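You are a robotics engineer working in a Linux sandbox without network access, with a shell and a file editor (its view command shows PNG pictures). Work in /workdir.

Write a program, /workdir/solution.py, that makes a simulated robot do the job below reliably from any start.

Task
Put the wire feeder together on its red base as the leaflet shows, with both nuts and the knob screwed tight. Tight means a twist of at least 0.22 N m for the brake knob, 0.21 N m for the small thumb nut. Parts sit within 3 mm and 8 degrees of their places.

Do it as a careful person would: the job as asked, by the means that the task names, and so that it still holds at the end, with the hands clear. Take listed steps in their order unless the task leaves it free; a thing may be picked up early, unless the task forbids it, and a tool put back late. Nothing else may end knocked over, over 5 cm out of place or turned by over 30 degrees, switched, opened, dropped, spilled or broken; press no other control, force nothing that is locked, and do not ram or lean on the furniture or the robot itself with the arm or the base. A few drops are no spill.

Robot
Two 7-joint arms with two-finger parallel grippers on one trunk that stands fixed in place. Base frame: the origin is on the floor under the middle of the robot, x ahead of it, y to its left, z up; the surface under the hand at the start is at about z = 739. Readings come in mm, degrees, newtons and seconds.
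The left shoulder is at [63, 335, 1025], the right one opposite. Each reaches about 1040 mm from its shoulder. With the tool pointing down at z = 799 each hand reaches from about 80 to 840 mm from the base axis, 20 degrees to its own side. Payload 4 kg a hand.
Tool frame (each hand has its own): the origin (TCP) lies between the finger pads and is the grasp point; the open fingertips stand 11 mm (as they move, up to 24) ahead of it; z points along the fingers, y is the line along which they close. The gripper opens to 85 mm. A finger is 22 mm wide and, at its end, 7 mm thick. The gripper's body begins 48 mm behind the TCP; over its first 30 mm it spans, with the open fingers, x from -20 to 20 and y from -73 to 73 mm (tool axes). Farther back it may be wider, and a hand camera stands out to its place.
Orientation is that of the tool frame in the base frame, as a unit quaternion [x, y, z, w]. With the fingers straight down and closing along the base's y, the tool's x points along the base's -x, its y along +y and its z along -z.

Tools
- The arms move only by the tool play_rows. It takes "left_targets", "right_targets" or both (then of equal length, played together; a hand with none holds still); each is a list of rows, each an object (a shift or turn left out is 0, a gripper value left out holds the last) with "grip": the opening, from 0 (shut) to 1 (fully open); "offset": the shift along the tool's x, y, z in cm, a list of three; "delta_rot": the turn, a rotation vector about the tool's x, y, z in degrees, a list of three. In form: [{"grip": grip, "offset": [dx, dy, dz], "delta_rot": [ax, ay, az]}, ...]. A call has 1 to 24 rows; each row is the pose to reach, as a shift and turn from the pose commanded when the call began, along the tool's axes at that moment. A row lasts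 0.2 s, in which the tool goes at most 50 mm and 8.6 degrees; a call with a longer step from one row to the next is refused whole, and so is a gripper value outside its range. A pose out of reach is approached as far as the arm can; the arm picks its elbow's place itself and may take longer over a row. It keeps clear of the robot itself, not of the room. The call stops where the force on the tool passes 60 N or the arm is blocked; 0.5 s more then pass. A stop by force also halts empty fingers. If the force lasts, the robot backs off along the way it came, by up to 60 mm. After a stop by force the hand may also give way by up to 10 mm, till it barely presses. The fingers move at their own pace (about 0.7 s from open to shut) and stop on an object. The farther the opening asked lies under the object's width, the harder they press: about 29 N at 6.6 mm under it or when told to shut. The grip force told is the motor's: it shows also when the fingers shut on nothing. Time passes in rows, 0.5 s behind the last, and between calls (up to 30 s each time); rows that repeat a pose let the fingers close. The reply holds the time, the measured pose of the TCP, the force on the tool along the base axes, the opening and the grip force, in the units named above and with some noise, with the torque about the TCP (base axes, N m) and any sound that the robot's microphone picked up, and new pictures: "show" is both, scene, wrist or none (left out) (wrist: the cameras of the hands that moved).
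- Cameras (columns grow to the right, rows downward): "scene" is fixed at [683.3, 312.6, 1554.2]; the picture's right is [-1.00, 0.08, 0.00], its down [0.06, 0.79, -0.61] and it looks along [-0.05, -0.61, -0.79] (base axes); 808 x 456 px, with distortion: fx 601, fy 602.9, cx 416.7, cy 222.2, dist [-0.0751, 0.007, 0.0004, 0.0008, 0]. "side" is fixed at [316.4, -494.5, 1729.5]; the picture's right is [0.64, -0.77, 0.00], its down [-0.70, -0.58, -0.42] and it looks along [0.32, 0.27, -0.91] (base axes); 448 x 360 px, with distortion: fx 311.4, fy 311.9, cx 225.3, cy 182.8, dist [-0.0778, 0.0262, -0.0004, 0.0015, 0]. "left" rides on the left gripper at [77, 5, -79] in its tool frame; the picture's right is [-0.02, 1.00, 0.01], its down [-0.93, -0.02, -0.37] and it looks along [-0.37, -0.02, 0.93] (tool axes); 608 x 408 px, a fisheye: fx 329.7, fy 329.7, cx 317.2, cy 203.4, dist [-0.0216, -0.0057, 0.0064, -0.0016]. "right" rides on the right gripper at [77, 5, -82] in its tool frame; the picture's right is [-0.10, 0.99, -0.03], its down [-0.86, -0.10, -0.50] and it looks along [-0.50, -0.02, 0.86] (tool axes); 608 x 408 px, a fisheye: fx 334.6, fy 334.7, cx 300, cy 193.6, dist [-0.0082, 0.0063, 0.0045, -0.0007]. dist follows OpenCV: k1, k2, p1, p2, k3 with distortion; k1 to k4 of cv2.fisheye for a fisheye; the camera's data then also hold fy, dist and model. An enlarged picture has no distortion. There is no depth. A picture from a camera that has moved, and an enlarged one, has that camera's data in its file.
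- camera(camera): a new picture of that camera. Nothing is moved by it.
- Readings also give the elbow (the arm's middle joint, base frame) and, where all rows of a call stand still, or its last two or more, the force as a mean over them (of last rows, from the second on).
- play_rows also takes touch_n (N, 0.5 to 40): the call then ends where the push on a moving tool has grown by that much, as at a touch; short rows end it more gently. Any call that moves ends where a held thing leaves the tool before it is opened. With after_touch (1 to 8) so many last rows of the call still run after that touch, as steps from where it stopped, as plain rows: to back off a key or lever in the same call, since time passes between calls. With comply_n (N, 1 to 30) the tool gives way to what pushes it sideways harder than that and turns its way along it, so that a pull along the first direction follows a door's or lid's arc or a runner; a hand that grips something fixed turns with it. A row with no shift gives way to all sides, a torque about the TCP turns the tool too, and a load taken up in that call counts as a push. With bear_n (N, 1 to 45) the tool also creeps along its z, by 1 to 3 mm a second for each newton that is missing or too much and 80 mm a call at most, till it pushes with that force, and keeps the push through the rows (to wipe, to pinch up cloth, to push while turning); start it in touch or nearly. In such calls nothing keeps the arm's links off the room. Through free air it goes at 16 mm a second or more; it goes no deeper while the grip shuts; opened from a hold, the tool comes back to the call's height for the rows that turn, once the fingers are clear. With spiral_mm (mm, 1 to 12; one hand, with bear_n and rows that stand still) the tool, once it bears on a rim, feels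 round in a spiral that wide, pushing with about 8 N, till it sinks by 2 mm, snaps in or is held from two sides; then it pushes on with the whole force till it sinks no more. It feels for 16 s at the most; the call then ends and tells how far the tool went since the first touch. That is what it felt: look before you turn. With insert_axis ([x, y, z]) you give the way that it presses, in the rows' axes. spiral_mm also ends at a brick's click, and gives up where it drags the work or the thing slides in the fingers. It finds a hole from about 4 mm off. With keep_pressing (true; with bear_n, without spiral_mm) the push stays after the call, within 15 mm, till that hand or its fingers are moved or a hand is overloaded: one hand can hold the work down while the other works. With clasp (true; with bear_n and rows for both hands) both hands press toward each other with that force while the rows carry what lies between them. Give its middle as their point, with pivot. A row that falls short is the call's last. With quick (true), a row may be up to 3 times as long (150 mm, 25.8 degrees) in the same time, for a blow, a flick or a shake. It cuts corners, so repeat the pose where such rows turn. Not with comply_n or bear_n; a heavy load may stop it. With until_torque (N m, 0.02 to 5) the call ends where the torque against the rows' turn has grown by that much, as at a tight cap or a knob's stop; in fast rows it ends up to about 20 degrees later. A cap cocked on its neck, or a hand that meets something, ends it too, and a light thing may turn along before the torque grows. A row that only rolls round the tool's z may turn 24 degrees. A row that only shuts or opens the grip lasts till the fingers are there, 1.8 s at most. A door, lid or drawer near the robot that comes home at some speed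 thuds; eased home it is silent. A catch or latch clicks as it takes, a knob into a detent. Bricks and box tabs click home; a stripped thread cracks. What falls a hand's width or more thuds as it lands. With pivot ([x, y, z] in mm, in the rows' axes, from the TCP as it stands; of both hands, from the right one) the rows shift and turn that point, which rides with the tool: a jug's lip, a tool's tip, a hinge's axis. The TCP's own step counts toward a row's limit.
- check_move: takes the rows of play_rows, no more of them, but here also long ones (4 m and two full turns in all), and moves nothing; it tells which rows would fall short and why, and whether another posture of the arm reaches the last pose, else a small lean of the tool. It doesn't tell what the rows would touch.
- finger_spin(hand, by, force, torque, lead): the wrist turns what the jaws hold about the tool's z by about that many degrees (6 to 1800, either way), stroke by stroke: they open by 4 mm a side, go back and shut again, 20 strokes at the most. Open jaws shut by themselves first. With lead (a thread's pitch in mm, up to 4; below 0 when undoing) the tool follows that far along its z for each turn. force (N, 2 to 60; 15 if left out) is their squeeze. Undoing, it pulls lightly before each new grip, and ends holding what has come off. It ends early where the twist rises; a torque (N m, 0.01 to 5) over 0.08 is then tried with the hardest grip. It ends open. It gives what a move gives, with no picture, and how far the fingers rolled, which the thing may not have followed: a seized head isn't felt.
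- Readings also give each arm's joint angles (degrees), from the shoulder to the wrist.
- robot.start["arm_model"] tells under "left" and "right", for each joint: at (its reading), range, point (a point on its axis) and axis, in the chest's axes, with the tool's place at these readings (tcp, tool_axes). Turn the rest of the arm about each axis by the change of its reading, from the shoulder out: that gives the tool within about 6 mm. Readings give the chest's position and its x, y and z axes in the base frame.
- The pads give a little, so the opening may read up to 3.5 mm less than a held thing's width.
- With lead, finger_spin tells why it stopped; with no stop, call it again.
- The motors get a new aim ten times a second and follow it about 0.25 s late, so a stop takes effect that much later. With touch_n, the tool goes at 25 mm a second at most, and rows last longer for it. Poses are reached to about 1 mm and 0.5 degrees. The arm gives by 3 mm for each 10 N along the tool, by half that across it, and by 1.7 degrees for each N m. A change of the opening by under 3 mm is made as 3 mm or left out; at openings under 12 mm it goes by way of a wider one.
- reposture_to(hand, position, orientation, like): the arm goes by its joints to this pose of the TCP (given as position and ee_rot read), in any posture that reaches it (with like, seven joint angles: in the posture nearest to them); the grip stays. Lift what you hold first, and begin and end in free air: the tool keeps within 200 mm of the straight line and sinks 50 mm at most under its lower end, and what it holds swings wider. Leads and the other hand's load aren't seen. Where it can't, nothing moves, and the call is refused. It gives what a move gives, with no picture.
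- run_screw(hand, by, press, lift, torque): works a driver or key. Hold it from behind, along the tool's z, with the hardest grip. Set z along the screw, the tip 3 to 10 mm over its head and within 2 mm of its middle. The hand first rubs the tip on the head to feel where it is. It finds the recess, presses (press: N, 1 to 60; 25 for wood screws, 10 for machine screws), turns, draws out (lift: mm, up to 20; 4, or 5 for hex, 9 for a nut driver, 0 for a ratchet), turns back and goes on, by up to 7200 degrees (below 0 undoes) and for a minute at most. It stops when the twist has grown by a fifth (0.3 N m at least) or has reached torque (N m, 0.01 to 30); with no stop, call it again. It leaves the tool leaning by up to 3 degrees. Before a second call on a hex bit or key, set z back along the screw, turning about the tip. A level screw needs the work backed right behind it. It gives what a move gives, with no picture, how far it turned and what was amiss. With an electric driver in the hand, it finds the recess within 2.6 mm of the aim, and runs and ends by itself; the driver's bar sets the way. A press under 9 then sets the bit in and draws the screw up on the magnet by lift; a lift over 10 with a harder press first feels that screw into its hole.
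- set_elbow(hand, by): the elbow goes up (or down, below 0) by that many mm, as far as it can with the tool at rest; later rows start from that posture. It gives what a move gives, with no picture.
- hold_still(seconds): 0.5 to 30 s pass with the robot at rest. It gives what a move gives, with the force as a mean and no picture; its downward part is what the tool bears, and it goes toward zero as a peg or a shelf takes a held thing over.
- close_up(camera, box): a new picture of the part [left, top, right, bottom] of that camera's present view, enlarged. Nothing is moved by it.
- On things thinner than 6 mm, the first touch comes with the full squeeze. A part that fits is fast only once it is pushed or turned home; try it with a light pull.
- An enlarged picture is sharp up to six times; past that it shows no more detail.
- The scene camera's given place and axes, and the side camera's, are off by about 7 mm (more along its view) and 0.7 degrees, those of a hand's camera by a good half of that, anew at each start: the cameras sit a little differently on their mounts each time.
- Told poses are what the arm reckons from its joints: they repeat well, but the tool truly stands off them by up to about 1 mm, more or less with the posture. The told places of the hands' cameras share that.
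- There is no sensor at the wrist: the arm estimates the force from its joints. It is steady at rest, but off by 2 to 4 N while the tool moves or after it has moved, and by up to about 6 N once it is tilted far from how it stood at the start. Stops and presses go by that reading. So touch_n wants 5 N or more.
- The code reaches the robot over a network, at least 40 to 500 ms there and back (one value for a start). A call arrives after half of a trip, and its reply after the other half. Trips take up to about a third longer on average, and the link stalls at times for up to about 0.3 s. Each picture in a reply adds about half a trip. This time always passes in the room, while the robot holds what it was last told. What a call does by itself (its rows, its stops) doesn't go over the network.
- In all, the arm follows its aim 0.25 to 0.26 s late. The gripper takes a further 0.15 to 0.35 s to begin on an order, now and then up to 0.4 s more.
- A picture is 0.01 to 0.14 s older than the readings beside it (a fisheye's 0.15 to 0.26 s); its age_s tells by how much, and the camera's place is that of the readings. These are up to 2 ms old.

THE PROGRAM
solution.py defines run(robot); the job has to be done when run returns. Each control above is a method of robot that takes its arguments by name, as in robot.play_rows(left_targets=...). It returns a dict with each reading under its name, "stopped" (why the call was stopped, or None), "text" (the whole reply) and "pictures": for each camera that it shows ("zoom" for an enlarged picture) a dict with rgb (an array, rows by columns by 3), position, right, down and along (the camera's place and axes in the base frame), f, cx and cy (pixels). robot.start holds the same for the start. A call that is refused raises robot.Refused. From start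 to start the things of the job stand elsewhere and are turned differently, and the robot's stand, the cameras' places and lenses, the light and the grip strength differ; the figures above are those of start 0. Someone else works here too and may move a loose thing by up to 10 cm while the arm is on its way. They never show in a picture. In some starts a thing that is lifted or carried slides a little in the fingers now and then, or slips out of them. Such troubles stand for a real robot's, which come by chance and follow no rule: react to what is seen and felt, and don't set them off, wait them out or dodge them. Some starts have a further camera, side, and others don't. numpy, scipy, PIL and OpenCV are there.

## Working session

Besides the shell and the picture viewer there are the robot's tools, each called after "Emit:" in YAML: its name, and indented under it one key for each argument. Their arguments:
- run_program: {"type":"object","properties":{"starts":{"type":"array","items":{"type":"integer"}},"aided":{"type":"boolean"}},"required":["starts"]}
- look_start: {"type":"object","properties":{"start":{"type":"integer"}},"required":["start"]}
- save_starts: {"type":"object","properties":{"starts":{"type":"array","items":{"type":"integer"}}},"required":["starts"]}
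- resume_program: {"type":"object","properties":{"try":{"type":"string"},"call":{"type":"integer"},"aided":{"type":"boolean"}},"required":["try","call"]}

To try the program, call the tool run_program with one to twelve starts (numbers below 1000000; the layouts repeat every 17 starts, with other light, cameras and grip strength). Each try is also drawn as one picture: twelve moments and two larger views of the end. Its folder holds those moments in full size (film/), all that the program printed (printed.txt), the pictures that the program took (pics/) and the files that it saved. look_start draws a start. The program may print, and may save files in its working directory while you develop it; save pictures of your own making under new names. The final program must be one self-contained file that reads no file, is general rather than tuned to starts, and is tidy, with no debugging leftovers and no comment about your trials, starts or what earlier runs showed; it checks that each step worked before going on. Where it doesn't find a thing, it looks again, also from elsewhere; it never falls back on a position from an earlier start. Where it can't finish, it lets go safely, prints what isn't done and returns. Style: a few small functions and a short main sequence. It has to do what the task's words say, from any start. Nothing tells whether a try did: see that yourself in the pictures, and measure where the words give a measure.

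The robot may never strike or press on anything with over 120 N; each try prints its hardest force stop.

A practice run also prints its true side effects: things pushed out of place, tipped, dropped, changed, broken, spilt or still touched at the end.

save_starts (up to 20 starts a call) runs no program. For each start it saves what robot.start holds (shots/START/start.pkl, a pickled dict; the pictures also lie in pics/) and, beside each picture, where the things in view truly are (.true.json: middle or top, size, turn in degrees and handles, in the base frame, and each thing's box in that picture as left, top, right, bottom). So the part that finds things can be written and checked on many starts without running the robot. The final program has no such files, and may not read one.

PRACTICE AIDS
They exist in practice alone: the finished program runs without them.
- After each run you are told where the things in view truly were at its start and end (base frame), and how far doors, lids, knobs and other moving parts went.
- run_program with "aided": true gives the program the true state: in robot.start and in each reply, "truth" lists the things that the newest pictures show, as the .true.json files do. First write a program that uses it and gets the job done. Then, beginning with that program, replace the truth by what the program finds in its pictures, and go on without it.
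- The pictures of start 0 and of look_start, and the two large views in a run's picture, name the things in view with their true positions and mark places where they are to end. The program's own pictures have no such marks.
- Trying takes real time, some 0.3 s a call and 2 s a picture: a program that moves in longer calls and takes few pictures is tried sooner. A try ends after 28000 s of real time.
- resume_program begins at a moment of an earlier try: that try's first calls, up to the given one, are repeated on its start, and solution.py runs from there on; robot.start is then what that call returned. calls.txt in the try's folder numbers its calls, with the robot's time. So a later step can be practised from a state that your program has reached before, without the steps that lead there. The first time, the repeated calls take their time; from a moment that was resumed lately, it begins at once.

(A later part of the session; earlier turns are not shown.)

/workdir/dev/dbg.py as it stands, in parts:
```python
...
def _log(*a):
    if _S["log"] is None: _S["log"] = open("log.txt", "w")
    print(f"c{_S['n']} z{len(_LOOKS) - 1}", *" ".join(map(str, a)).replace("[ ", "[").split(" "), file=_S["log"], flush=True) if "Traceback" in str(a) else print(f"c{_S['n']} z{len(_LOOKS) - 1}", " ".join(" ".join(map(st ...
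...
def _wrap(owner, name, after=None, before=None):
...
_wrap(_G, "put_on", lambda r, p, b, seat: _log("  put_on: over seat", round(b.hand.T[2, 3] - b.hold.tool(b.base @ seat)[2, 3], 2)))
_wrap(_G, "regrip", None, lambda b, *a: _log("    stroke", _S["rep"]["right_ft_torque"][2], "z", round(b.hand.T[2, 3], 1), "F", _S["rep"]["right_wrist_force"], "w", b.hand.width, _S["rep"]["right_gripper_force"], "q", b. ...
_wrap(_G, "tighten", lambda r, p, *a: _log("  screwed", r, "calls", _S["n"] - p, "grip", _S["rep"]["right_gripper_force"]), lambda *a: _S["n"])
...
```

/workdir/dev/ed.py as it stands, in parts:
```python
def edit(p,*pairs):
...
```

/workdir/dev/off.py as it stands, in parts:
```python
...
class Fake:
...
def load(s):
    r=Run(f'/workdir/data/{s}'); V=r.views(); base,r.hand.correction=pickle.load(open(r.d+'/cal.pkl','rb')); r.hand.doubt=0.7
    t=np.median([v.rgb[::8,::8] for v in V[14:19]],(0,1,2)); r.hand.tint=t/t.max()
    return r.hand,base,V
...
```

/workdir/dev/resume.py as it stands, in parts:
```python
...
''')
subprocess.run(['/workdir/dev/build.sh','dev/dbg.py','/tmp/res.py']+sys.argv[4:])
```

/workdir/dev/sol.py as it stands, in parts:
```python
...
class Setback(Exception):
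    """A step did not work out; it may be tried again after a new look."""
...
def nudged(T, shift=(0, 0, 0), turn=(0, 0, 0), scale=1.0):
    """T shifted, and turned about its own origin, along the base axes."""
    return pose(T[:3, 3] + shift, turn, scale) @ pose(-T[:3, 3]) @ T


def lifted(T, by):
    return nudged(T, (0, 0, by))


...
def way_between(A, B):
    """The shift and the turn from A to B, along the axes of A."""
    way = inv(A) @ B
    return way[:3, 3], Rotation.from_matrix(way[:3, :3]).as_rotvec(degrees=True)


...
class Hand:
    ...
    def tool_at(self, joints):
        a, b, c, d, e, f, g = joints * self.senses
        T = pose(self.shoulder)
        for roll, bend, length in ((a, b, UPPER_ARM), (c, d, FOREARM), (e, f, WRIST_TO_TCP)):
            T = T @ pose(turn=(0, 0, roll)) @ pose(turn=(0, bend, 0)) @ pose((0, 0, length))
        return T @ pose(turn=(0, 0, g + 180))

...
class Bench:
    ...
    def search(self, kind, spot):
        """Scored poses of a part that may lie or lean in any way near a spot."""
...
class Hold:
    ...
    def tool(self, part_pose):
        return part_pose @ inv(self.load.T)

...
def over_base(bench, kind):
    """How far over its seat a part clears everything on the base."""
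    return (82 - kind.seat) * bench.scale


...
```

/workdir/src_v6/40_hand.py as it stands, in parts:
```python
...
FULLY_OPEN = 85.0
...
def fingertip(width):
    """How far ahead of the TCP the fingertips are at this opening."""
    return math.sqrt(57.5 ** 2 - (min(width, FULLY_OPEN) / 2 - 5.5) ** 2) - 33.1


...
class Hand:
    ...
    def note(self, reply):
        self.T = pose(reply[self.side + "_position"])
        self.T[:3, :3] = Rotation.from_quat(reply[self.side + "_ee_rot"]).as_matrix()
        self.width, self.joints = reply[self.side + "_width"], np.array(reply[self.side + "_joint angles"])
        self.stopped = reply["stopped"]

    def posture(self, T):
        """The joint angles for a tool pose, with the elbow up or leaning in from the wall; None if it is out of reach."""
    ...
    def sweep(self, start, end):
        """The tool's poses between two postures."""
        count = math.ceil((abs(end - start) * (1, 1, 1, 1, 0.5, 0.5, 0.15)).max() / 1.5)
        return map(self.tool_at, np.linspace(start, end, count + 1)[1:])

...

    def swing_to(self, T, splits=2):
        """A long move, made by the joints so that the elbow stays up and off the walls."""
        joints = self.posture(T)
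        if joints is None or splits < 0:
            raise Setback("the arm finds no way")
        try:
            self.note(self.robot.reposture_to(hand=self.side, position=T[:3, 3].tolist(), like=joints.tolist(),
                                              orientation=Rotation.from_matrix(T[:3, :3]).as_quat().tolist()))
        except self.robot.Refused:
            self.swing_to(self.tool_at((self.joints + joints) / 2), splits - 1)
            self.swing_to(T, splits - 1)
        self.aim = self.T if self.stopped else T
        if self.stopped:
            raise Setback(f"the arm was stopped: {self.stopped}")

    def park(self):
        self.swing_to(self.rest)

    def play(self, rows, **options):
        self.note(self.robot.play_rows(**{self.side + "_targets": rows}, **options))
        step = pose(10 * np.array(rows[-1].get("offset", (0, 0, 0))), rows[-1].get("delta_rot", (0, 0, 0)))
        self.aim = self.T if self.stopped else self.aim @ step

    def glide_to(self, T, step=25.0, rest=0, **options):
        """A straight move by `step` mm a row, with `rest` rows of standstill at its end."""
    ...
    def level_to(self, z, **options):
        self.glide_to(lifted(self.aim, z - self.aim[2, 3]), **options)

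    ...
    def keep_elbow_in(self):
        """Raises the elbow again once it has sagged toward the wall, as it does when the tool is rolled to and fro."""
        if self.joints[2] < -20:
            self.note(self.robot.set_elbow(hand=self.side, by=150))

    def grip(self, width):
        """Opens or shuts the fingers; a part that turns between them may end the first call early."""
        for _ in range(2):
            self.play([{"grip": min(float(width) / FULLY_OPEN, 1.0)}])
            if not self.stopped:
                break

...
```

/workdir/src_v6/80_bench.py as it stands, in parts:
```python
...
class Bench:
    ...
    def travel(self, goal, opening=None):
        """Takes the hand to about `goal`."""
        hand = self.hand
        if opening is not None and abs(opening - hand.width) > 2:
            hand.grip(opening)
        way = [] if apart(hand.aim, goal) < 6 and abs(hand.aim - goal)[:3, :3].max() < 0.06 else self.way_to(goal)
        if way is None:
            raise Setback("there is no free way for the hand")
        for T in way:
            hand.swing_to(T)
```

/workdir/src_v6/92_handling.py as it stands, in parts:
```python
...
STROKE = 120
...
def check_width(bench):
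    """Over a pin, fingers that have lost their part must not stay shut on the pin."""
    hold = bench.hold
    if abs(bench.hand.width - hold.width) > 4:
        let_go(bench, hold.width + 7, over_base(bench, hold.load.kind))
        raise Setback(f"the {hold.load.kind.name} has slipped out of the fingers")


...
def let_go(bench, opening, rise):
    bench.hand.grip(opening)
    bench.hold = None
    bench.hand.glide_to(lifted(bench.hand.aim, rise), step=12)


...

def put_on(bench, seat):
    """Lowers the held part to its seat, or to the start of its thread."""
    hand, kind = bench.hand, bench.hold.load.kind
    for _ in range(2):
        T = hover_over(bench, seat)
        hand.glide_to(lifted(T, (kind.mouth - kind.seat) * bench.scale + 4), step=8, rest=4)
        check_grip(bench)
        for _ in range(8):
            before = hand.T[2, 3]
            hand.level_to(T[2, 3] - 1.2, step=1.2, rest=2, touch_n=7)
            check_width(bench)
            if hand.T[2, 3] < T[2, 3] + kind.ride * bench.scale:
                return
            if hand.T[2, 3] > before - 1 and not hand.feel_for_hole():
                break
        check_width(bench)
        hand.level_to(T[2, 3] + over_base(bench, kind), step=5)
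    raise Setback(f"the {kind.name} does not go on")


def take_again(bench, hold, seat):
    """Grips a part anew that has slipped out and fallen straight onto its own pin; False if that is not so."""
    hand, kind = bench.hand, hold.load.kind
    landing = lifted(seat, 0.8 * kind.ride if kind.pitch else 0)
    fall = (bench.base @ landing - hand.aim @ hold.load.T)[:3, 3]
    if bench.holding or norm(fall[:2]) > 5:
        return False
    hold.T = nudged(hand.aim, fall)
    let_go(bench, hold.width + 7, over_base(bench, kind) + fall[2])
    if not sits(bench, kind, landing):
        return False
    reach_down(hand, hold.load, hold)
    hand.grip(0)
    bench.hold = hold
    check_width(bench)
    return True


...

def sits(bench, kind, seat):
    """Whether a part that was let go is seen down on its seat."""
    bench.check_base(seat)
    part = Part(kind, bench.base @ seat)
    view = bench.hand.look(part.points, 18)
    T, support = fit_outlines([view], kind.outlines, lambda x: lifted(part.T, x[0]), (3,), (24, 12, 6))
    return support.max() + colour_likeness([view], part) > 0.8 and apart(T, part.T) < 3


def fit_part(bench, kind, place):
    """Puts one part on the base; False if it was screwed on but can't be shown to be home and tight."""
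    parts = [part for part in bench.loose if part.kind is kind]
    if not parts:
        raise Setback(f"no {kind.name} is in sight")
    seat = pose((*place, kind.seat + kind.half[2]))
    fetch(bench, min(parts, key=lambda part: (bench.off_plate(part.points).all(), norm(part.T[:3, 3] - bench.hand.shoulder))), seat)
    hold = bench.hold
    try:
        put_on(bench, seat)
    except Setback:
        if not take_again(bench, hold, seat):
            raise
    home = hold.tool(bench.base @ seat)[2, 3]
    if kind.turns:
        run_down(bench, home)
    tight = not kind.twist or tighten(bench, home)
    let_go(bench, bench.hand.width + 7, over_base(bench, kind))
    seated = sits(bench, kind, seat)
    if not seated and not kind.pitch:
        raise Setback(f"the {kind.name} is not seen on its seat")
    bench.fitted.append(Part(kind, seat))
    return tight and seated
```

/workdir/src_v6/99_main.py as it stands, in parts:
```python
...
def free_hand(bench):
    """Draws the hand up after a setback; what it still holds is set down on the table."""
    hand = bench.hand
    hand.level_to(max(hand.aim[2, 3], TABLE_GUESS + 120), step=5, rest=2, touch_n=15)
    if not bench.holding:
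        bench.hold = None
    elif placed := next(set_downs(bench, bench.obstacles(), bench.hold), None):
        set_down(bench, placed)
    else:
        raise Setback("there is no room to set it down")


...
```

```bash
cd /workdir && cat > /tmp/ref4.py <<'EOF'
import sys; sys.path.insert(0,'/workdir/dev')
from off import *
h=Hand(Fake(0),'right')
M=pickle.load(open('/workdir/runs/055_start133/moves.pkl','rb'))
D=np.array([(abs(j-a).max(),float(r.split()[-1][:-1])) for a,b,r,j,w in M if r!='REF'])
res=D[:,1]-D[:,0]/20; print(np.percentile(res,(0,10,50,90,97,100)))
ang=lambda u,v:np.degrees(np.arccos(np.clip(u@v,-1,1)))
up=h.tool_at(np.array([-15.8, 52.3, -0.3, 86.9, -86.5, 14.1, 103.1]))[2,:3]
rows=[]
for a,b,r,j,w in M:
    T=np.array([h.tool_at(q) for q in np.linspace(a,b,41)]); P=T[:,:3,3]
    # distance from the evenly paced straight line
    even=norm(P-np.linspace(P[0],P[-1],41),axis=1).max()
    u=ang(T[:,2,:3],up)
    rows.append((abs(b-a).max(),f"{r[:3]} dq {(b-a)[[0,1,3,4,5,6]].round().astype(int)} even {even:.0f} up {u[0]:.0f} {u.max():.0f} {u[-1]:.0f} t {r.split()[-1]}"))
for _,s in sorted(rows)[-42:]: print(s)
EOF
python3 /tmp/ref4.py
```

```text
[0.56 0.75 0.9  1.41 2.57 4.73]
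ok  dq [ 20  12   9  33  72 -36] even 113 up 77 77 11 t 6.1s
ok  dq [19  1 -9 19 72  0] even 66 up 77 77 28 t 4.4s
ok  dq [  8  -2   8 -72 -48 -69] even 76 up 29 99 99 t 8.4s
ok  dq [ -3   1 -11  52   5 -73] even 9 up 28 28 19 t 4.4s
ok  dq [ 10   5  22 -74 -61  63] even 96 up 22 22 22 t 5.6s
ok  dq [  9  -4 -24  26 -17 -74] even 40 up 28 51 51 t 4.6s
ok  dq [ 11   2  -7  75 -54  35] even 100 up 10 115 115 t 6.3s
ok  dq [-10  -3   9 -75 -13  30] even 22 up 55 87 87 t 4.7s
ok  dq [  2  -4   6 -23 -10 -76] even 6 up 29 43 43 t 4.6s
ok  dq [ -7  -4  16 -26  79  61] even 107 up 39 50 50 t 6.6s
ok  dq [  7  -1   1  -3   4 -80] even 1 up 90 90 52 t 5.3s
ok  dq [ 19  -5   7  -5  -7 -81] even 9 up 70 70 20 t 7.0s
ok  dq [-10   5   6 -50  48  83] even 75 up 45 46 30 t 5.6s
ok  dq [  4   1  -3 -34 -55 -84] even 53 up 49 49 27 t 5.5s
ok  dq [-19 -12   8 -84   5 -28] even 55 up 36 61 61 t 5.2s
ok  dq [-18   4  13  42 -86  35] even 87 up 60 106 106 t 5.4s
ok  dq [ 2  0  9 33 88  0] even 118 up 123 123 58 t 5.3s
REF dq [  9  -8 -15  81  27  88] even 62 up 13 106 106 t REF
ok  dq [  3  -1  -9 -23   9  88] even 6 up 5 42 42 t 5.3s
ok  dq [-13   2  -2  88  31  15] even 59 up 36 61 61 t 5.5s
REF dq [-11   1  15  91 -61 -42] even 115 up 16 50 48 t REF
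ok  dq [-25  -3  -4 -91 -58 -39] even 136 up 11 113 113 t 8.6s
ok  dq [  0  -7  11 -49  -6 -91] even 18 up 35 66 66 t 5.7s
REF dq [-5 -1  0 76  3 93] even 12 up 80 80 62 t REF
REF dq [  0  -3 -13  49 -49  97] even 71 up 82 82 46 t REF
REF dq [ 13  -3   9 100  73  81] even 163 up 45 121 121 t REF
REF dq [   1   -4   23 -109  -55  120] even 121 up 39 58 58 t REF
REF dq [ -17    0   -5 -121   13  -83] even 103 up 71 95 95 t REF
ok  dq [ 15   5  -3   6   9 123] even 4 up 20 70 70 t 7.2s
ok  dq [-10  -7  24  10 -36 123] even 15 up 26 90 90 t 8.0s
REF dq [ 31  -7 -23 127 -58 113] even 195 up 57 122 122 t REF
REF dq [ -31  -11   21 -127  -44  -46] even 105 up 36 97 97 t REF
REF dq [  9   4 -13   4  32 147] even 8 up 80 80 47 t REF
ok  dq [ -1  -7  10 -29   6 150] even 8 up 82 82 30 t 8.7s
REF dq [  16   -9  -20 -151   62  -95] even 169 up 83 110 110 t REF
REF dq [ -4  -3   0  35 -22 160] even 20 up 82 112 112 t REF
ok  dq [   7    2  -14   70  -41 -163] even 75 up 29 79 79 t 8.9s
ok  dq [ -5  -3  14 -14  65 173] even 74 up 61 61 49 t 10.2s
ok  dq [ -21  -13    7   66  -52 -199] even 93 up 68 75 75 t 10.8s
REF dq [-18   0   1 -22  -5 221] even 5 up 56 102 102 t REF
REF dq [  2  -5 -20   7 -18 222] even 29 up 61 138 138 t REF
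REF dq [ -9   9   8  45  79 231] even 124 up 80 80 70 t REF
```

```bash
cd /workdir && python3 - <<'EOF'
import sys; sys.path.insert(0,'dev')
from ed import edit
edit('src/40_hand.py',(('    def swing_to(self, T, splits=2):','    def park(self):'),'''    def adopt_posture(self, joints):
        T = self.tool_at(joints)
        try:
            self.note(self.robot.reposture_to(hand=self.side, position=T[:3, 3].tolist(), like=joints.tolist(),
                                              orientation=Rotation.from_matrix(T[:3, :3]).as_quat().tolist()))
        except self.robot.Refused as refusal:
            raise Setback("the arm finds no way") from refusal
        self.aim = self.T if self.stopped else T
        if self.stopped:
            raise Setback(f"the arm was stopped: {self.stopped}")

    def swing_to(self, T, laden=False):
        """A long move, made by the joints so that the elbow stays up and off the walls.

        A load is tilted in short steps, since over long ones the arm may choose another posture.
        """
        start, end = self.joints, self.posture(T)
        if end is None:
            raise Setback("the pose is out of reach")
        tilting = laden and any(at[2, 2] > -0.995 for at in self.sweep(start, end))
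        for joints in np.linspace(start, end, 2 + tilting * int(abs(end - start).max() / 20))[1:]:
            self.adopt_posture(joints)

'''))
edit('src/80_bench.py',('            hand.swing_to(T)\n','            hand.swing_to(T, laden=self.hold is not None)\n'))
edit('src/99_main.py',('''    hand = bench.hand
    hand.level_to(max(''','''    hand = bench.hand
    hand.keep_elbow_in()
    hand.level_to(max('''))
EOF
grep -n "swing_to\|def park" src/*.py; sed -n '/def adopt_posture/,/def play/p' src/40_hand.py | tail -12; tail -42 runs/050_start130/calls.txt | head -3; ls runs/050_start130/pics | grep -c zoom
```

```text
src/40_hand.py:116:    def swing_to(self, T, laden=False):
src/40_hand.py:128:    def park(self):
src/40_hand.py:129:        self.swing_to(self.rest)
src/50_base.py:18:                hand.swing_to(T)
src/50_base.py:61:            hand.swing_to(T)
src/80_bench.py:204:            hand.swing_to(T, laden=self.hold is not None)
        """
        start, end = self.joints, self.posture(T)
        if end is None:
            raise Setback("the pose is out of reach")
        tilting = laden and any(at[2, 2] > -0.995 for at in self.sweep(start, end))
        for joints in np.linspace(start, end, 2 + tilting * int(abs(end - start).max() / 20))[1:]:
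            self.adopt_posture(joints)

    def park(self):
        self.swing_to(self.rest)

    def play(self, rows, **options):
1182 2431.8 s close_up
1183 2436.3 s reposture_to
1184 2437.5 s hold_still
580
```

View /workdir/runs/050_start130/film.png

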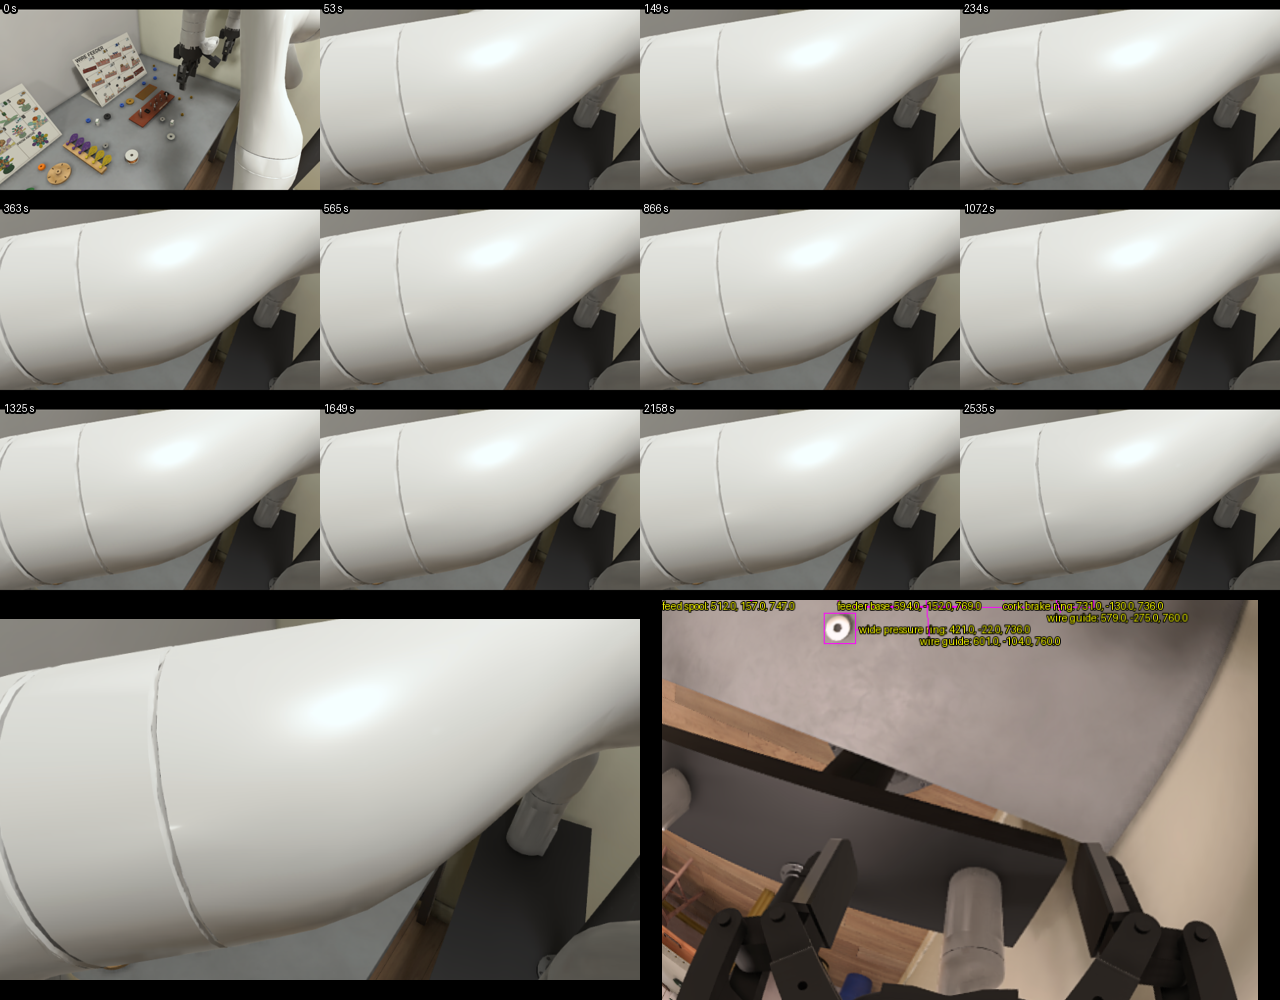

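```bash
cd /workdir && cat dev/mont.py | head -12; cat > /tmp/v.py <<'EOF'
import sys; sys.path.insert(0,'/workdir/dev')
from off import *
F=sorted(glob.glob('/workdir/runs/050_start130/pics/*zoom*.png'),key=lambda f:int(os.path.basename(f).split('_')[0]))
print(len(F))
ims=[cv2.resize(cv2.imread(f),None,fx=0.7,fy=0.7) for f in F[-6:]]
H=max(i.shape[0] for i in ims); W=max(i.shape[1] for i in ims)
ims=[cv2.copyMakeBorder(i,0,H-i.shape[0],0,W-i.shape[1],0) for i in ims]
cv2.imwrite('/workdir/view/a.png',np.vstack([np.hstack(ims[:3]),np.hstack(ims[3:])]))
EOF
python3 /tmp/v.py
```

```text
import sys, numpy as np, cv2
def mont(ims,nc):
    h=max(i.shape[0] for i in ims); w=max(i.shape[1] for i in ims)
    nr=(len(ims)+nc-1)//nc
    M=np.zeros((nr*h,nc*w,3),np.uint8)
    for k,i in enumerate(ims): M[k//nc*h:k//nc*h+i.shape[0],k%nc*w:k%nc*w+i.shape[1]]=i
    return M
if __name__=='__main__':
    out,nc,sc=sys.argv[1],int(sys.argv[2]),float(sys.argv[3])
    ims=[]
    for f in sys.argv[4:]:
        i=cv2.imread(f); i=cv2.resize(i,None,fx=sc,fy=sc,interpolation=cv2.INTER_AREA if sc<1 else cv2.INTER_CUBIC)
290
```

View /workdir/view/a.png

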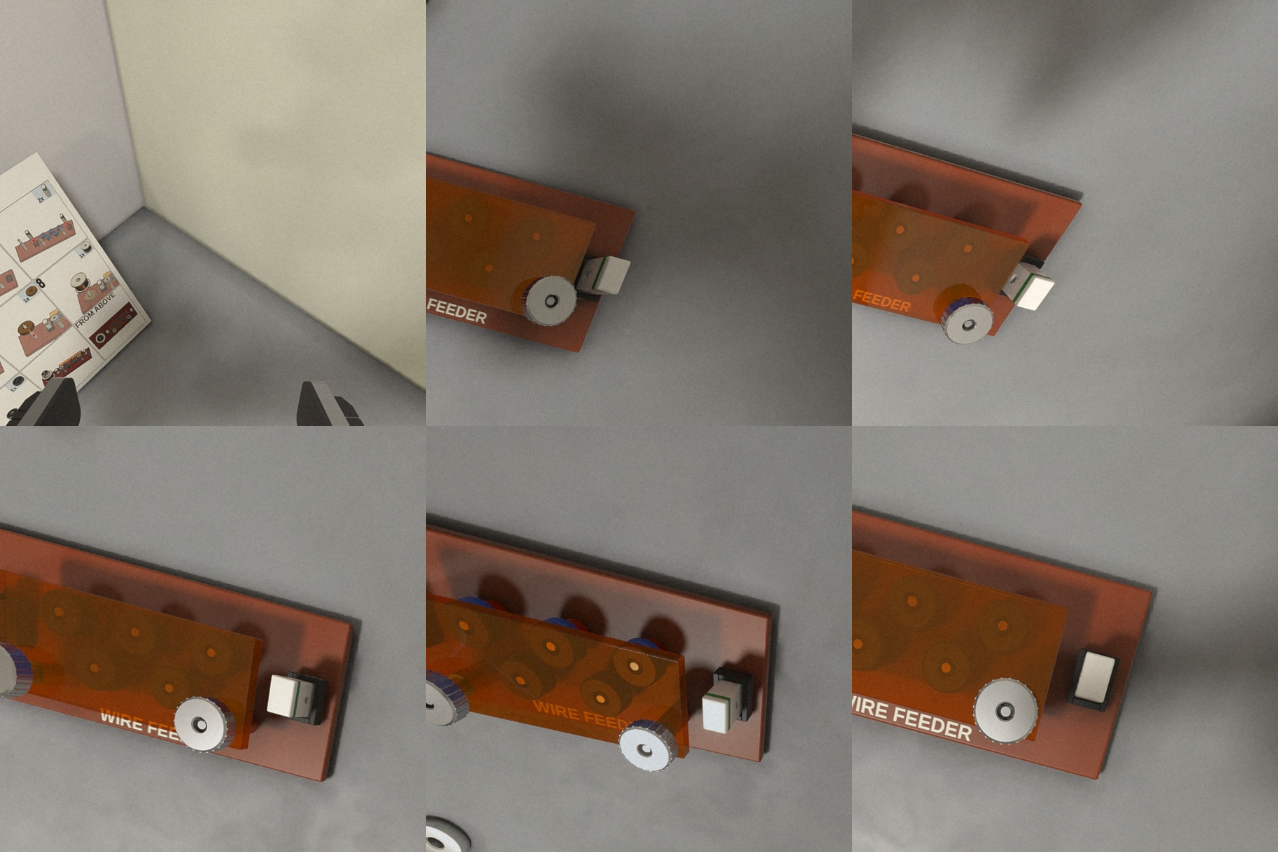

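```bash
cd /workdir && python3 - <<'EOF'
L=[l.split() for l in open('runs/050_start130/calls.txt')]
z=0;out=[]
for l in L:
    n=l[3]; 
    if n=='close_up': z+=1
    out.append((int(l[0]),float(l[1]),{'play_rows':'p','reposture_to':'R','hold_still':'h','close_up':f'Z{z-1}','set_elbow':'e'}[n]))
print(' '.join(f"{n}" if i%10 else f"[{i}]{n}" for i,t,n in out[500:640]))
EOF
cat src/20_kit.py | sed -n 1,112p
```

```text
p p p R h Z111 h Z112 p [510]p p p e p p e p p e [520]p p e p p p p e p p [530]p p e p p e p p e p [540]p e p p e p p e p p [550]e p p e p p e p p p [560]p e p p e p p e p p [570]e p p e p p e p p e [580]p p p p p p p p p p [590]p h Z113 h Z114 p R R R h [600]Z115 R p p p p R p p p [610]p p R h Z116 p p p p R [620]R R h Z117 h Z118 p p p p [630]e p p e p p p p e p [640]p
# ---------------------------------------------------------------- the kit

TABLE_GUESS = 739.0
PLATE_TOP = 10.0
GREEN_BAND = 12.0
PLATE = block((-137.2, 137.2), (-44.65, 44.65), (2.8, 9.8))
PINS = [(-2.7 + 20 * i, -11.5 if i % 2 else 11.5) for i in range(5)]
POSTS = [(-14.7, -22.0), (89.3, -22.0)]
SOCKETS = [(-46.7, 0.0), (121.3, 0.0)]
SPINDLE = [(-94.65, 0.0)]
SOCKET_WALLS = [block((x - 9.3, x + 9.3), (-12.3, 12.3), (9.8, 19.8)) for x, _ in SOCKETS]
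TIPS = [lathe((radius, z), at=at) for places, radius, z in
        ((POSTS, 6.05, 33.35), (PINS, 2.1, 32.35), (POSTS, 2, 53.4), (SPINDLE, 3, 72.6)) for at in places]
BASE_OUTLINES = [(PLATE, 1)] + [(solid, -1) for solid in SOCKET_WALLS] + [(solid, 0) for solid in TIPS]
BASE_POINTS = np.concatenate(
    [filled(solid, 4) for solid in [PLATE] + SOCKET_WALLS]
    + [lathe(*((radius, z) for z in range(top, 10, -3)), at=at)[::6]
       for places, radius, top in ((PINS, 3, 32), (POSTS, 6, 33), (POSTS, 3, 53), (SPINDLE, 5, 72)) for at in places])


@dataclass(eq=False)
class Kind:
    """One step of the leaflet. A part's frame lies at its middle, with z up as it is to sit."""
    name: str
    size: tuple
    bevel: float
    bore: float          # the radius of its holes
    colour: tuple        # warmth, greenness and brightness against the table
    places: list         # where it goes on the base
    seat: float          # the height of its underside there
    mouth: float         # the height at which its pin or socket begins
    toe: float           # how far over its underside the fingertips take it
    holes: tuple = ((0, 0),)
    collar: float = 0.0  # the height of a narrow collar under it
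    ride: float = 2.5    # how far over its seat it may stop when lowered
    turns: int = 0       # how often it is then turned round
    pitch: float = 0.0
    twist: float = 0.0   # what makes it tight, in N m

    def __post_init__(self):
        self.half = x, y, z = np.array(self.size) / 2
        self.round = x == y
        under = self.collar - z
        collar = [lathe((0.465 * x, 0.5 - z)), lathe((x - self.bevel, under))] if self.collar else []
        if self.round:
            body = [lathe((x - self.bevel, under), (x, under + self.bevel), (x, z - self.bevel), (x - self.bevel, z))]
            self.points = lathe(*((x, level) for level in np.linspace(-z, z, 6)), (0.6 * x, z))
            self.normals = np.r_[lathe((1, 0)), [(0, 0, 1), (0, 0, -1)]]
        else:
            corners = block((-x, x), (-y, y), (-z, z))
            body = [corners - self.bevel * np.sign(corners) * cut for cut in 1 - np.eye(3)]
            self.points, self.normals = filled(corners, 3), np.r_[np.eye(3), -np.eye(3)]
        rims = [lathe((self.bore, level), at=at) for at in self.holes for level in (z - 0.9, 0.9 - z)]
        self.outlines = [(solid, 0) for solid in [np.concatenate(body)] + rims + collar]
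        sides = [] if x > 3 * z else [(0, 90, 0)] if self.round else [(0, 90, 0), (90, 0, 0)]
        self.faces = [pose(turn=turn) for turn in [(0, 0, 0)] + sides + [(180, 0, 0)] * bool(collar)]


@dataclass(eq=False)
class Part:
    kind: Kind
    T: np.ndarray

    @property
    def way_up(self):
        """1 when upright, 0 on its side, -1 upside down."""
        return round(self.T[2, 2])

    @property
    def upright(self):
        return unit(self.T[:3, 2])[2] > 0.9999

    @property
    def points(self):
        return moved(self.T, self.kind.points)

    @property
    def normals(self):
        return unit(self.kind.normals @ self.T[:3, :3].T)

    @property
    def bottom(self):
        return self.points[:, 2].min()

    @property
    def top(self):
        return self.points[:, 2].max()

    @property
    def period(self):
        """The turn about the upright after which it looks the same; 0 if it does so after any."""
        if self.way_up:
            return 0 if self.kind.round else 360 if self.kind.holes else 180
        return 360 if self.kind.collar else 180

    def encloses(self, points, margin):
        return (abs(moved(inv(self.T), points)) < self.kind.half + margin).all(-1)


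LEAFLET = [
    Kind("brass bush", (14, 14, 10), 0.35, 3.4, (0.8, 0.2, -0.15), PINS, seat=10, mouth=32.4, toe=2),
    Kind("roller", (22, 22, 12), 0.8, 3.4, (-1.0, 0, 0.15), PINS, seat=20, mouth=32.4, toe=4.5),
    Kind("wire guide", (12, 18, 34), 0.6, 0, (0, 0, 0.4), SOCKETS, seat=10, mouth=20, toe=17, holes=()),
    Kind("cover", (131, 55, 8), 0, 3.7, (0.9, 0.12, -0.1), [(37.3, -4)], seat=33, mouth=53.4, toe=0.5, holes=((-52, -18), (52, -18))),
    Kind("thumb nut", (26, 26, 14), 1.0, 3.35, (0, 0, 0), POSTS, seat=41, mouth=53.4, toe=5, collar=4, ride=8.7, turns=8, pitch=1.0, twist=0.21),
    Kind("cork ring", (44, 44, 9), 0.7, 5.5, (0.7, 0.12, 0.05), SPINDLE, seat=10, mouth=72.6, toe=2),
    Kind("spool", (52, 52, 30), 0, 5.5, (0, 0, 0.4), SPINDLE, seat=19, mouth=72.6, toe=2),
    Kind("pressure ring", (36, 36, 9), 0.7, 5.5, (0, 0, 0.1), SPINDLE, seat=49, mouth=72.6, toe=2, ride=6, turns=1),
    Kind("brake knob", (34, 34, 14), 1.0, 4.35, (0, 0, -0.85), SPINDLE, seat=58, mouth=72.6, toe=5, collar=4, ride=11, turns=9, pitch=1.25, twist=0.22),
]
```

```bash
cd /workdir && python3 - <<'EOF'
L=[l.split() for l in open('runs/050_start130/calls.txt')]
z=0;out=[]
for l in L:
    n=l[3]; 
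    if n=='close_up': z+=1
    out.append((int(l[0]),float(l[1]),{'play_rows':'p','reposture_to':'R','hold_still':'h','close_up':f'Z{z-1}','set_elbow':'e'}[n]))
print(' '.join(f"{n}" if i%10 else f"[{i}]{n}" for i,t,n in out[619:700]))
print([(i,round(t-out[i-2][1],1),n) for i,t,n in out[625:652]])
EOF
```

```text
[620]R R h Z117 h Z118 p p p p [630]e p p e p p p p e p [640]p e p p p p e p p e [650]p p e p p p p e p p [660]e p p e p p p p e p [670]p p p e p p e p p e [680]p p p R p R h Z119 R h [690]Z120 R h Z121 R h Z122 R h Z123 [700]R
[(626, 2.1, 'p'), (627, 2.6, 'p'), (628, 2.3, 'p'), (629, 3.7, 'p'), (630, 2.2, 'e'), (631, 2.3, 'p'), (632, 3.7, 'p'), (633, 2.1, 'e'), (634, 2.0, 'p'), (635, 3.9, 'p'), (636, 2.0, 'p'), (637, 4.1, 'p'), (638, 1.2, 'e'), (639, 2.1, 'p'), (640, 4.7, 'p'), (641, 1.6, 'e'), (642, 2.1, 'p'), (643, 4.8, 'p'), (644, 2.0, 'p'), (645, 4.7, 'p'), (646, 1.2, 'e'), (647, 2.0, 'p'), (648, 4.6, 'p'), (649, 1.1, 'e'), (650, 2.0, 'p'), (651, 5.1, 'p'), (652, 1.6, 'e')]
```

```bash
cd /workdir && sed -n 676,684p runs/050_start130/calls.txt; cat > solution.py <<'EOF'
def run(robot):
    print("\n".join(l for l in robot.start["text"].splitlines() if not l.startswith(("left", "chest")))[:900])
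    r = robot.hold_still(seconds=1)
    print(r["right_width"], r["right_gripper_force"])
EOF
```

```text
676 1333.1 s set_elbow
677 1335.1 s play_rows
678 1339.3 s play_rows
679 1340.9 s set_elbow
680 1342.9 s play_rows
681 1347.6 s play_rows
682 1350.7 s play_rows
683 1353.8 s reposture_to
684 1355.5 s play_rows
```

Emit:
resume_program:
  try: "050_start130"
  call: 681

```text
start 130: the program ran to its end; ended at 1349 s after 1 calls; force stops 0; side effects: wf nut is still touched; picture: runs/056_start130/film.png
truly, at the start (base frame, mm): feeder base middle [595.0, -152.0, 769.0], turned -97.0 degrees; cork brake ring middle [731.0, -130.0, 736.0], turned -93.0 degrees; feed spool middle [512.0, 157.0, 747.0], turned 9.0 degrees; wide pressure ring middle [421.0, -22.0, 736.0], turned -124.0 degrees; brass bush middle [500.0, -282.0, 737.0], turned 24.0 degrees; grooved roller middle [774.0, -474.0, 738.0], turned 5.0 degrees; brass bush middle [434.0, -178.0, 737.0], turned 44.0 degrees; grooved roller middle [753.0, -306.0, 738.0], turned 87.0 degrees; brass bush middle [447.0, -327.0, 737.0], turned -178.0 degrees; grooved roller middle [750.0, -82.0, 738.0], turned 69.0 degrees; brass bush middle [803.0, -509.0, 737.0], turned -36.0 degrees; grooved roller middle [829.0, 90.0, 738.0], turned 104.0 degrees; brass bush middle [627.0, -477.0, 737.0], turned -88.0 degrees; grooved roller middle [721.0, -387.0, 738.0], turned -114.0 degrees; wire guide middle [770.0, 82.0, 749.0], turned 29.0 degrees; wire guide middle [449.0, -89.0, 749.0], turned 180.0 degrees
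truly, at the end (base frame, mm): feeder base middle [594.0, -152.0, 769.0], turned -97.0 degrees; cork brake ring middle [731.0, -130.0, 736.0], turned -93.0 degrees; feed spool middle [512.0, 157.0, 747.0], turned 9.0 degrees; wide pressure ring middle [421.0, -22.0, 736.0], turned -124.0 degrees; brass bush middle [601.0, -191.0, 747.0], turned 24.0 degrees; grooved roller middle [601.0, -191.0, 759.0], turned 112.0 degrees; brass bush middle [580.0, -168.0, 747.0], turned 72.0 degrees; grooved roller middle [580.0, -168.0, 759.0], turned 11.0 degrees; brass bush middle [606.0, -150.0, 747.0], turned -153.0 degrees; grooved roller middle [575.0, -209.0, 759.0], turned 84.0 degrees; brass bush middle [596.0, -232.0, 747.0], turned -15.0 degrees; grooved roller middle [595.0, -232.0, 759.0], turned 46.0 degrees; brass bush middle [575.0, -209.0, 747.0], turned -52.0 degrees; grooved roller middle [606.0, -151.0, 759.0], turned -84.0 degrees; wire guide middle [579.0, -275.0, 760.0], turned 83.0 degrees; wire guide middle [601.0, -104.0, 760.0], turned -97.0 degrees
time: 1347.6
right_position: [561.5, -243.0, 812.5]
right_ee_rot: [0.828, 0.561, 0.003, 0.0]
right_wrist_force: [0.6, 3.0, 0.2]
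right_ft_torque: [-0.59, 0.14, 0.05]
right_width: 0.0
right_gripper_force: 16.3
right_joint angles: [-2.4, 43.7, -19.7, 91.4, 18.2, 47.8, 43.7]
right_elbow: [349.1, -348.2, 1329.9]
right joints allow a turn about the tool's z of: [280.0, -160.0]
stopped in row 9 (right hand): the held thing left the tool; the commanded pose is now the measured one
0.0 16.0
```

```bash
cd /workdir; python3 - <<'EOF'
import re,glob
def seqs(f):
    cur=[];name=None
    for l in open(f):
        if ' stroke ' in l:
            m=re.search(r'z ([\d.]+) F.* q \[(.*)\]',l); cur.append((int(l.split()[0][1:]),float(m.group(1)),float(m.group(2).split()[2])))
        elif 'height' in l and cur: yield cur; cur=[]
for s in seqs('runs/051_start130/log.txt'):
    print(' '.join(f"{z-s[0][1]:.1f}{'e' if i+1<len(s) and s[i+1][0]-c==3 else ''}" for i,(c,z,q) in enumerate(s)))
print()
for f in sorted(glob.glob('runs/04[67]*/log.txt')):
    print(f[9:17],[ (sum(s[i+1][0]-s[i][0]==3 for i in range(len(s)-1)), round(s[min(23,len(s)-1)][1]-s[-1][1],1)) for s in seqs(f) if len(s)>5],end='; ')
EOF
```

```text
0.0e -0.1 -0.9e -0.5 -0.7e -1.8e -2.4e -2.0 -2.9e -2.8e -2.8 -3.0e -3.3e -4.6e -4.8e -4.9e -5.2e -5.5e -5.7 -5.4e -6.5e -5.5e -6.8e -6.3e -7.7e -7.5 -7.7e -7.6 -7.5 -7.9e -7.6e -7.9 -7.8
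0.0e -0.3e -0.7e -0.8e -1.1 -1.6e -2.4 -2.4e -2.9e -3.0e -3.2e -3.5e -3.8e -4.2e -5.4e -5.4e -5.1e -5.3e -5.6e -5.3 -5.3e -6.1e -6.0e -6.3e -7.5 -7.5e -7.0 -6.7e -6.7 -7.6e -6.8
0.0e -0.1e 0.1
0.0e -0.2e -0.2e -1.4e -1.5e -1.9e -2.7e -3.2e -3.2e -3.5e -3.2e -4.2e -5.0e -4.7e -5.3e -4.9e -5.6e -6.1e -6.0e -5.7e -6.2e -5.9e -6.0e -6.4e -5.9e -5.9e -6.1e -6.7 -6.4 -6.3 -6.9

start102 [(19, 0.6), (21, 1.3), (16, 1.1)]; start103 [(18, 1.3), (14, 0.5), (21, 1.8)]; start104 [(24, 1.1), (19, 0.3), (27, 0.3)]; start105 [(18, 0.6), (24, 0.4), (18, 1.0)]; start106 [(19, 0.7), (21, 1.2), (17, 0.8)]; start107 [(21, 0.5), (22, 1.6), (27, 0.0)]; start108 [(18, 1.7), (17, 1.0), (20, 1.7)]; start109 [(24, -0.3), (24, 0.2), (27, -0.2)]; start110 [(19, 1.3), (4, 1.0), (18, 1.0)]; start111 [(22, 0.1), (25, 1.5), (27, 1.2)]; start112 [(20, 0.7), (24, 0.7), (19, 1.3)]; start113 [(21, 2.1), (23, 1.1), (27, 1.8)]; start114 [(16, 0.7), (21, 1.2), (17, 0.8)]; start115 [(20, 1.1), (20, 0.5), (19, 0.3)]; start116 [(17, 1.1), (17, 0.8), (24, 1.7)]; start117 [(16, 0.4), (14, 2.4), (20, 0.3)]; start118 [(17, 0.8), (18, 1.3), (17, 2.3)]; 
```

```bash
cd /workdir && python3 - <<'EOF'
import sys; sys.path.insert(0,'dev')
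from ed import edit
edit('src/40_hand.py',('''            self.note(self.robot.set_elbow(hand=self.side, by=150))
''','''            self.note(self.robot.set_elbow(hand=self.side, by=150))
            self.aim = self.T
'''))
edit('src/92_handling.py',(('def take_again(bench, hold, seat):','def sits(bench, kind, seat):'),'''def grip_on_pin(bench, hold, T):
    """Takes a part that is on its pin, in line with the tool pose T, at full depth and with the hardest grip."""
    hand, kind = bench.hand, hold.load.kind
    level = bench.table + kind.seat * bench.scale + kind.toe + fingertip(hold.width)
    hand.glide_to(lifted(T, level - T[2, 3]), step=4, rest=1, touch_n=12)
    hand.grip(0)
    bench.hold = hold
    check_width(bench)


def take_again(bench, hold, seat):
    """Grips a part anew that has slipped out and is left on its own pin; False if that is not so."""
    hand, kind = bench.hand, hold.load.kind
    fall = (bench.base @ seat - hand.aim @ hold.load.T)[:3, 3]
    if bench.holding or norm(fall[:2]) > 5:
        return False
    let_go(bench, hold.width + 7, over_base(bench, kind) + fall[2])
    if not any(sits(bench, kind, lifted(seat, rise)) for rise in np.arange(0, kind.ride, 3.5)):
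        return False
    hand.glide_to(nudged(hand.aim, fall * (1, 1, 0)))
    grip_on_pin(bench, hold, hand.aim)
    hold.load.T = inv(hand.aim) @ bench.base @ seat
    return True


def rolling(angle, rows, sink=0.0):
    return [{"offset": [0, 0, round(sink * k / rows / 10, 2)], "delta_rot": [0, 0, round(angle * k / rows, 1)]}
            for k in range(1, rows + 1)]


def regrip(bench, start):
    """Opens the fingers, rolls them back to where the strokes start, and grips anew."""
    hand = bench.hand
    hand.play([{"grip": (bench.hold.width + 8) / FULLY_OPEN}] + rolling(way_between(hand.aim, start)[1][2], 7))
    hand.keep_elbow_in()
    grip_on_pin(bench, bench.hold, start)


def tighten(bench, start):
    """True once the nut or knob has stood the asked twist again and again."""
    hand, firm = bench.hand, 0
    for _ in range(24):
        hand.play(rolling(STROKE, 20), until_torque=bench.hold.load.kind.twist)
        firm += hand.stopped is not None
        if firm == 5:
            return True
        regrip(bench, start)
    return False


def turn_home(bench, seat):
    """Turns the held part down its thread, or over a step of its pin, if it needs that; False if it does not get tight."""
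    hand, kind, start = bench.hand, bench.hold.load.kind, bench.hand.aim
    rise = (start - bench.hold.tool(bench.base @ seat))[2, 3]
    for stroke in range(kind.turns * 360 // STROKE):
        hand.play(rolling(STROKE, 6, kind.pitch * STROKE / 360 if kind.pitch or stroke else rise))
        regrip(bench, start)
    return not kind.twist or tighten(bench, start)


'''),
(('''        put_on(bench, seat)
    except Setback:''','''    let_go(bench, bench.hand.width + 7, over_base(bench, kind))'''),'''        put_on(bench, seat)
        tight = turn_home(bench, seat)
    except Setback:
        if not take_again(bench, hold, seat):
            raise
        tight = turn_home(bench, seat)
'''))
s=open('dev/dbg.py').read()
s=s.replace('''"z", round(b.hand.T[2, 3], 1), "F"''','''"xy", (b.hand.T - a[0])[:2, 3], "z", round(b.hand.T[2, 3], 1), "F"''')
s+='''_wrap(Hand, "adopt_posture", lambda r, p, h, q: abs(h.joints - q).max() > 10 and _log("   OTHER posture", h.joints, q))
'''
open('dev/dbg.py','w').write(s)
EOF
tail -28 src/92_handling.py; dev/build.sh dev/dbg.py; python3 -c "import ast;ast.parse(open('solution.py').read())"; cat dev/lg.py
```

```text
    view = bench.hand.look(part.points, 18)
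    T, support = fit_outlines([view], kind.outlines, lambda x: lifted(part.T, x[0]), (3,), (24, 12, 6))
    return support.max() + colour_likeness([view], part) > 0.8 and apart(T, part.T) < 3


def fit_part(bench, kind, place):
    """Puts one part on the base; False if it was screwed on but can't be shown to be home and tight."""
    parts = [part for part in bench.loose if part.kind is kind]
    if not parts:
        raise Setback(f"no {kind.name} is in sight")
    seat = pose((*place, kind.seat + kind.half[2]))
    fetch(bench, min(parts, key=lambda part: (bench.off_plate(part.points).all(), norm(part.T[:3, 3] - bench.hand.shoulder))), seat)
    hold = bench.hold
    try:
        put_on(bench, seat)
        tight = turn_home(bench, seat)
    except Setback:
        if not take_again(bench, hold, seat):
            raise
        tight = turn_home(bench, seat)
    let_go(bench, bench.hand.width + 7, over_base(bench, kind))
    seated = sits(bench, kind, seat)
    if not seated and not kind.pitch:
        raise Setback(f"the {kind.name} is not seen on its seat")
    bench.fitted.append(Part(kind, seat))
    return tight and seated


# notable lines of logs
import sys,glob,re
num=lambda s:[float(x) for x in re.findall(r'-?\d+\.?\d*',s)]
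for d in sorted(sum((glob.glob('/workdir/runs/'+a) for a in sys.argv[1:]),[]),key=lambda d:(d.split('_start')[0],int(d.split('start')[1]))):
    print('==',d.split('/')[-1]); head=''
    for l in open(d+'/log.txt'):
        l=l.rstrip(); w=l.split(' ',2)[-1]; B=[num(x) for x in re.findall(r'\[([^\]]*)\]',w)]
        if re.match(r'[A-Z ]+ \(',w): head=w.split(' (')[0].split()[-1]; continue
        ok=False
        if w.startswith('inspect'): ok='up 1' in w and w.endswith('True') and max(sum(b)/len(b) for b in B[2:])>0.66
        if w.startswith('take'): ok=abs(num(w)[0])<45
        if w.startswith('base d'): ok=max(map(abs,B[0]))<1.6 and B[1][0]>0.7
        if w.startswith('load d'): ok=max(map(abs,B[0]+B[1]))<1.5 and B[2][0]>0.55
        if w.startswith('height'): ok=abs(num(w)[0])<2.2 and max(B[-1])>0.55
        if w.startswith('put_on'): ok=abs(num(w)[0])<1 or head in('NUT','KNOB')
        if w.startswith(('stroke','set_down','survey','.')): ok=True
        if w.startswith('stop') and head in('NUT','KNOB') and ('changed by as much' in w or 'torque grew' in w or 'sank' in w): ok=True
        if not re.match(r'c\d+ z',l): ok=not re.match(r'\w*(Error|Refused|Stop)',l)
        if not ok: print(' ',head,l.replace('the force on the tool changed by as much as was asked','TOUCH').replace('play_rows stopped in ','').replace(' (right hand)','').replace('; the commanded pose is now the measured one','').replace('it sank and bears again, or is held from two sides','SANK')[:150])
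```

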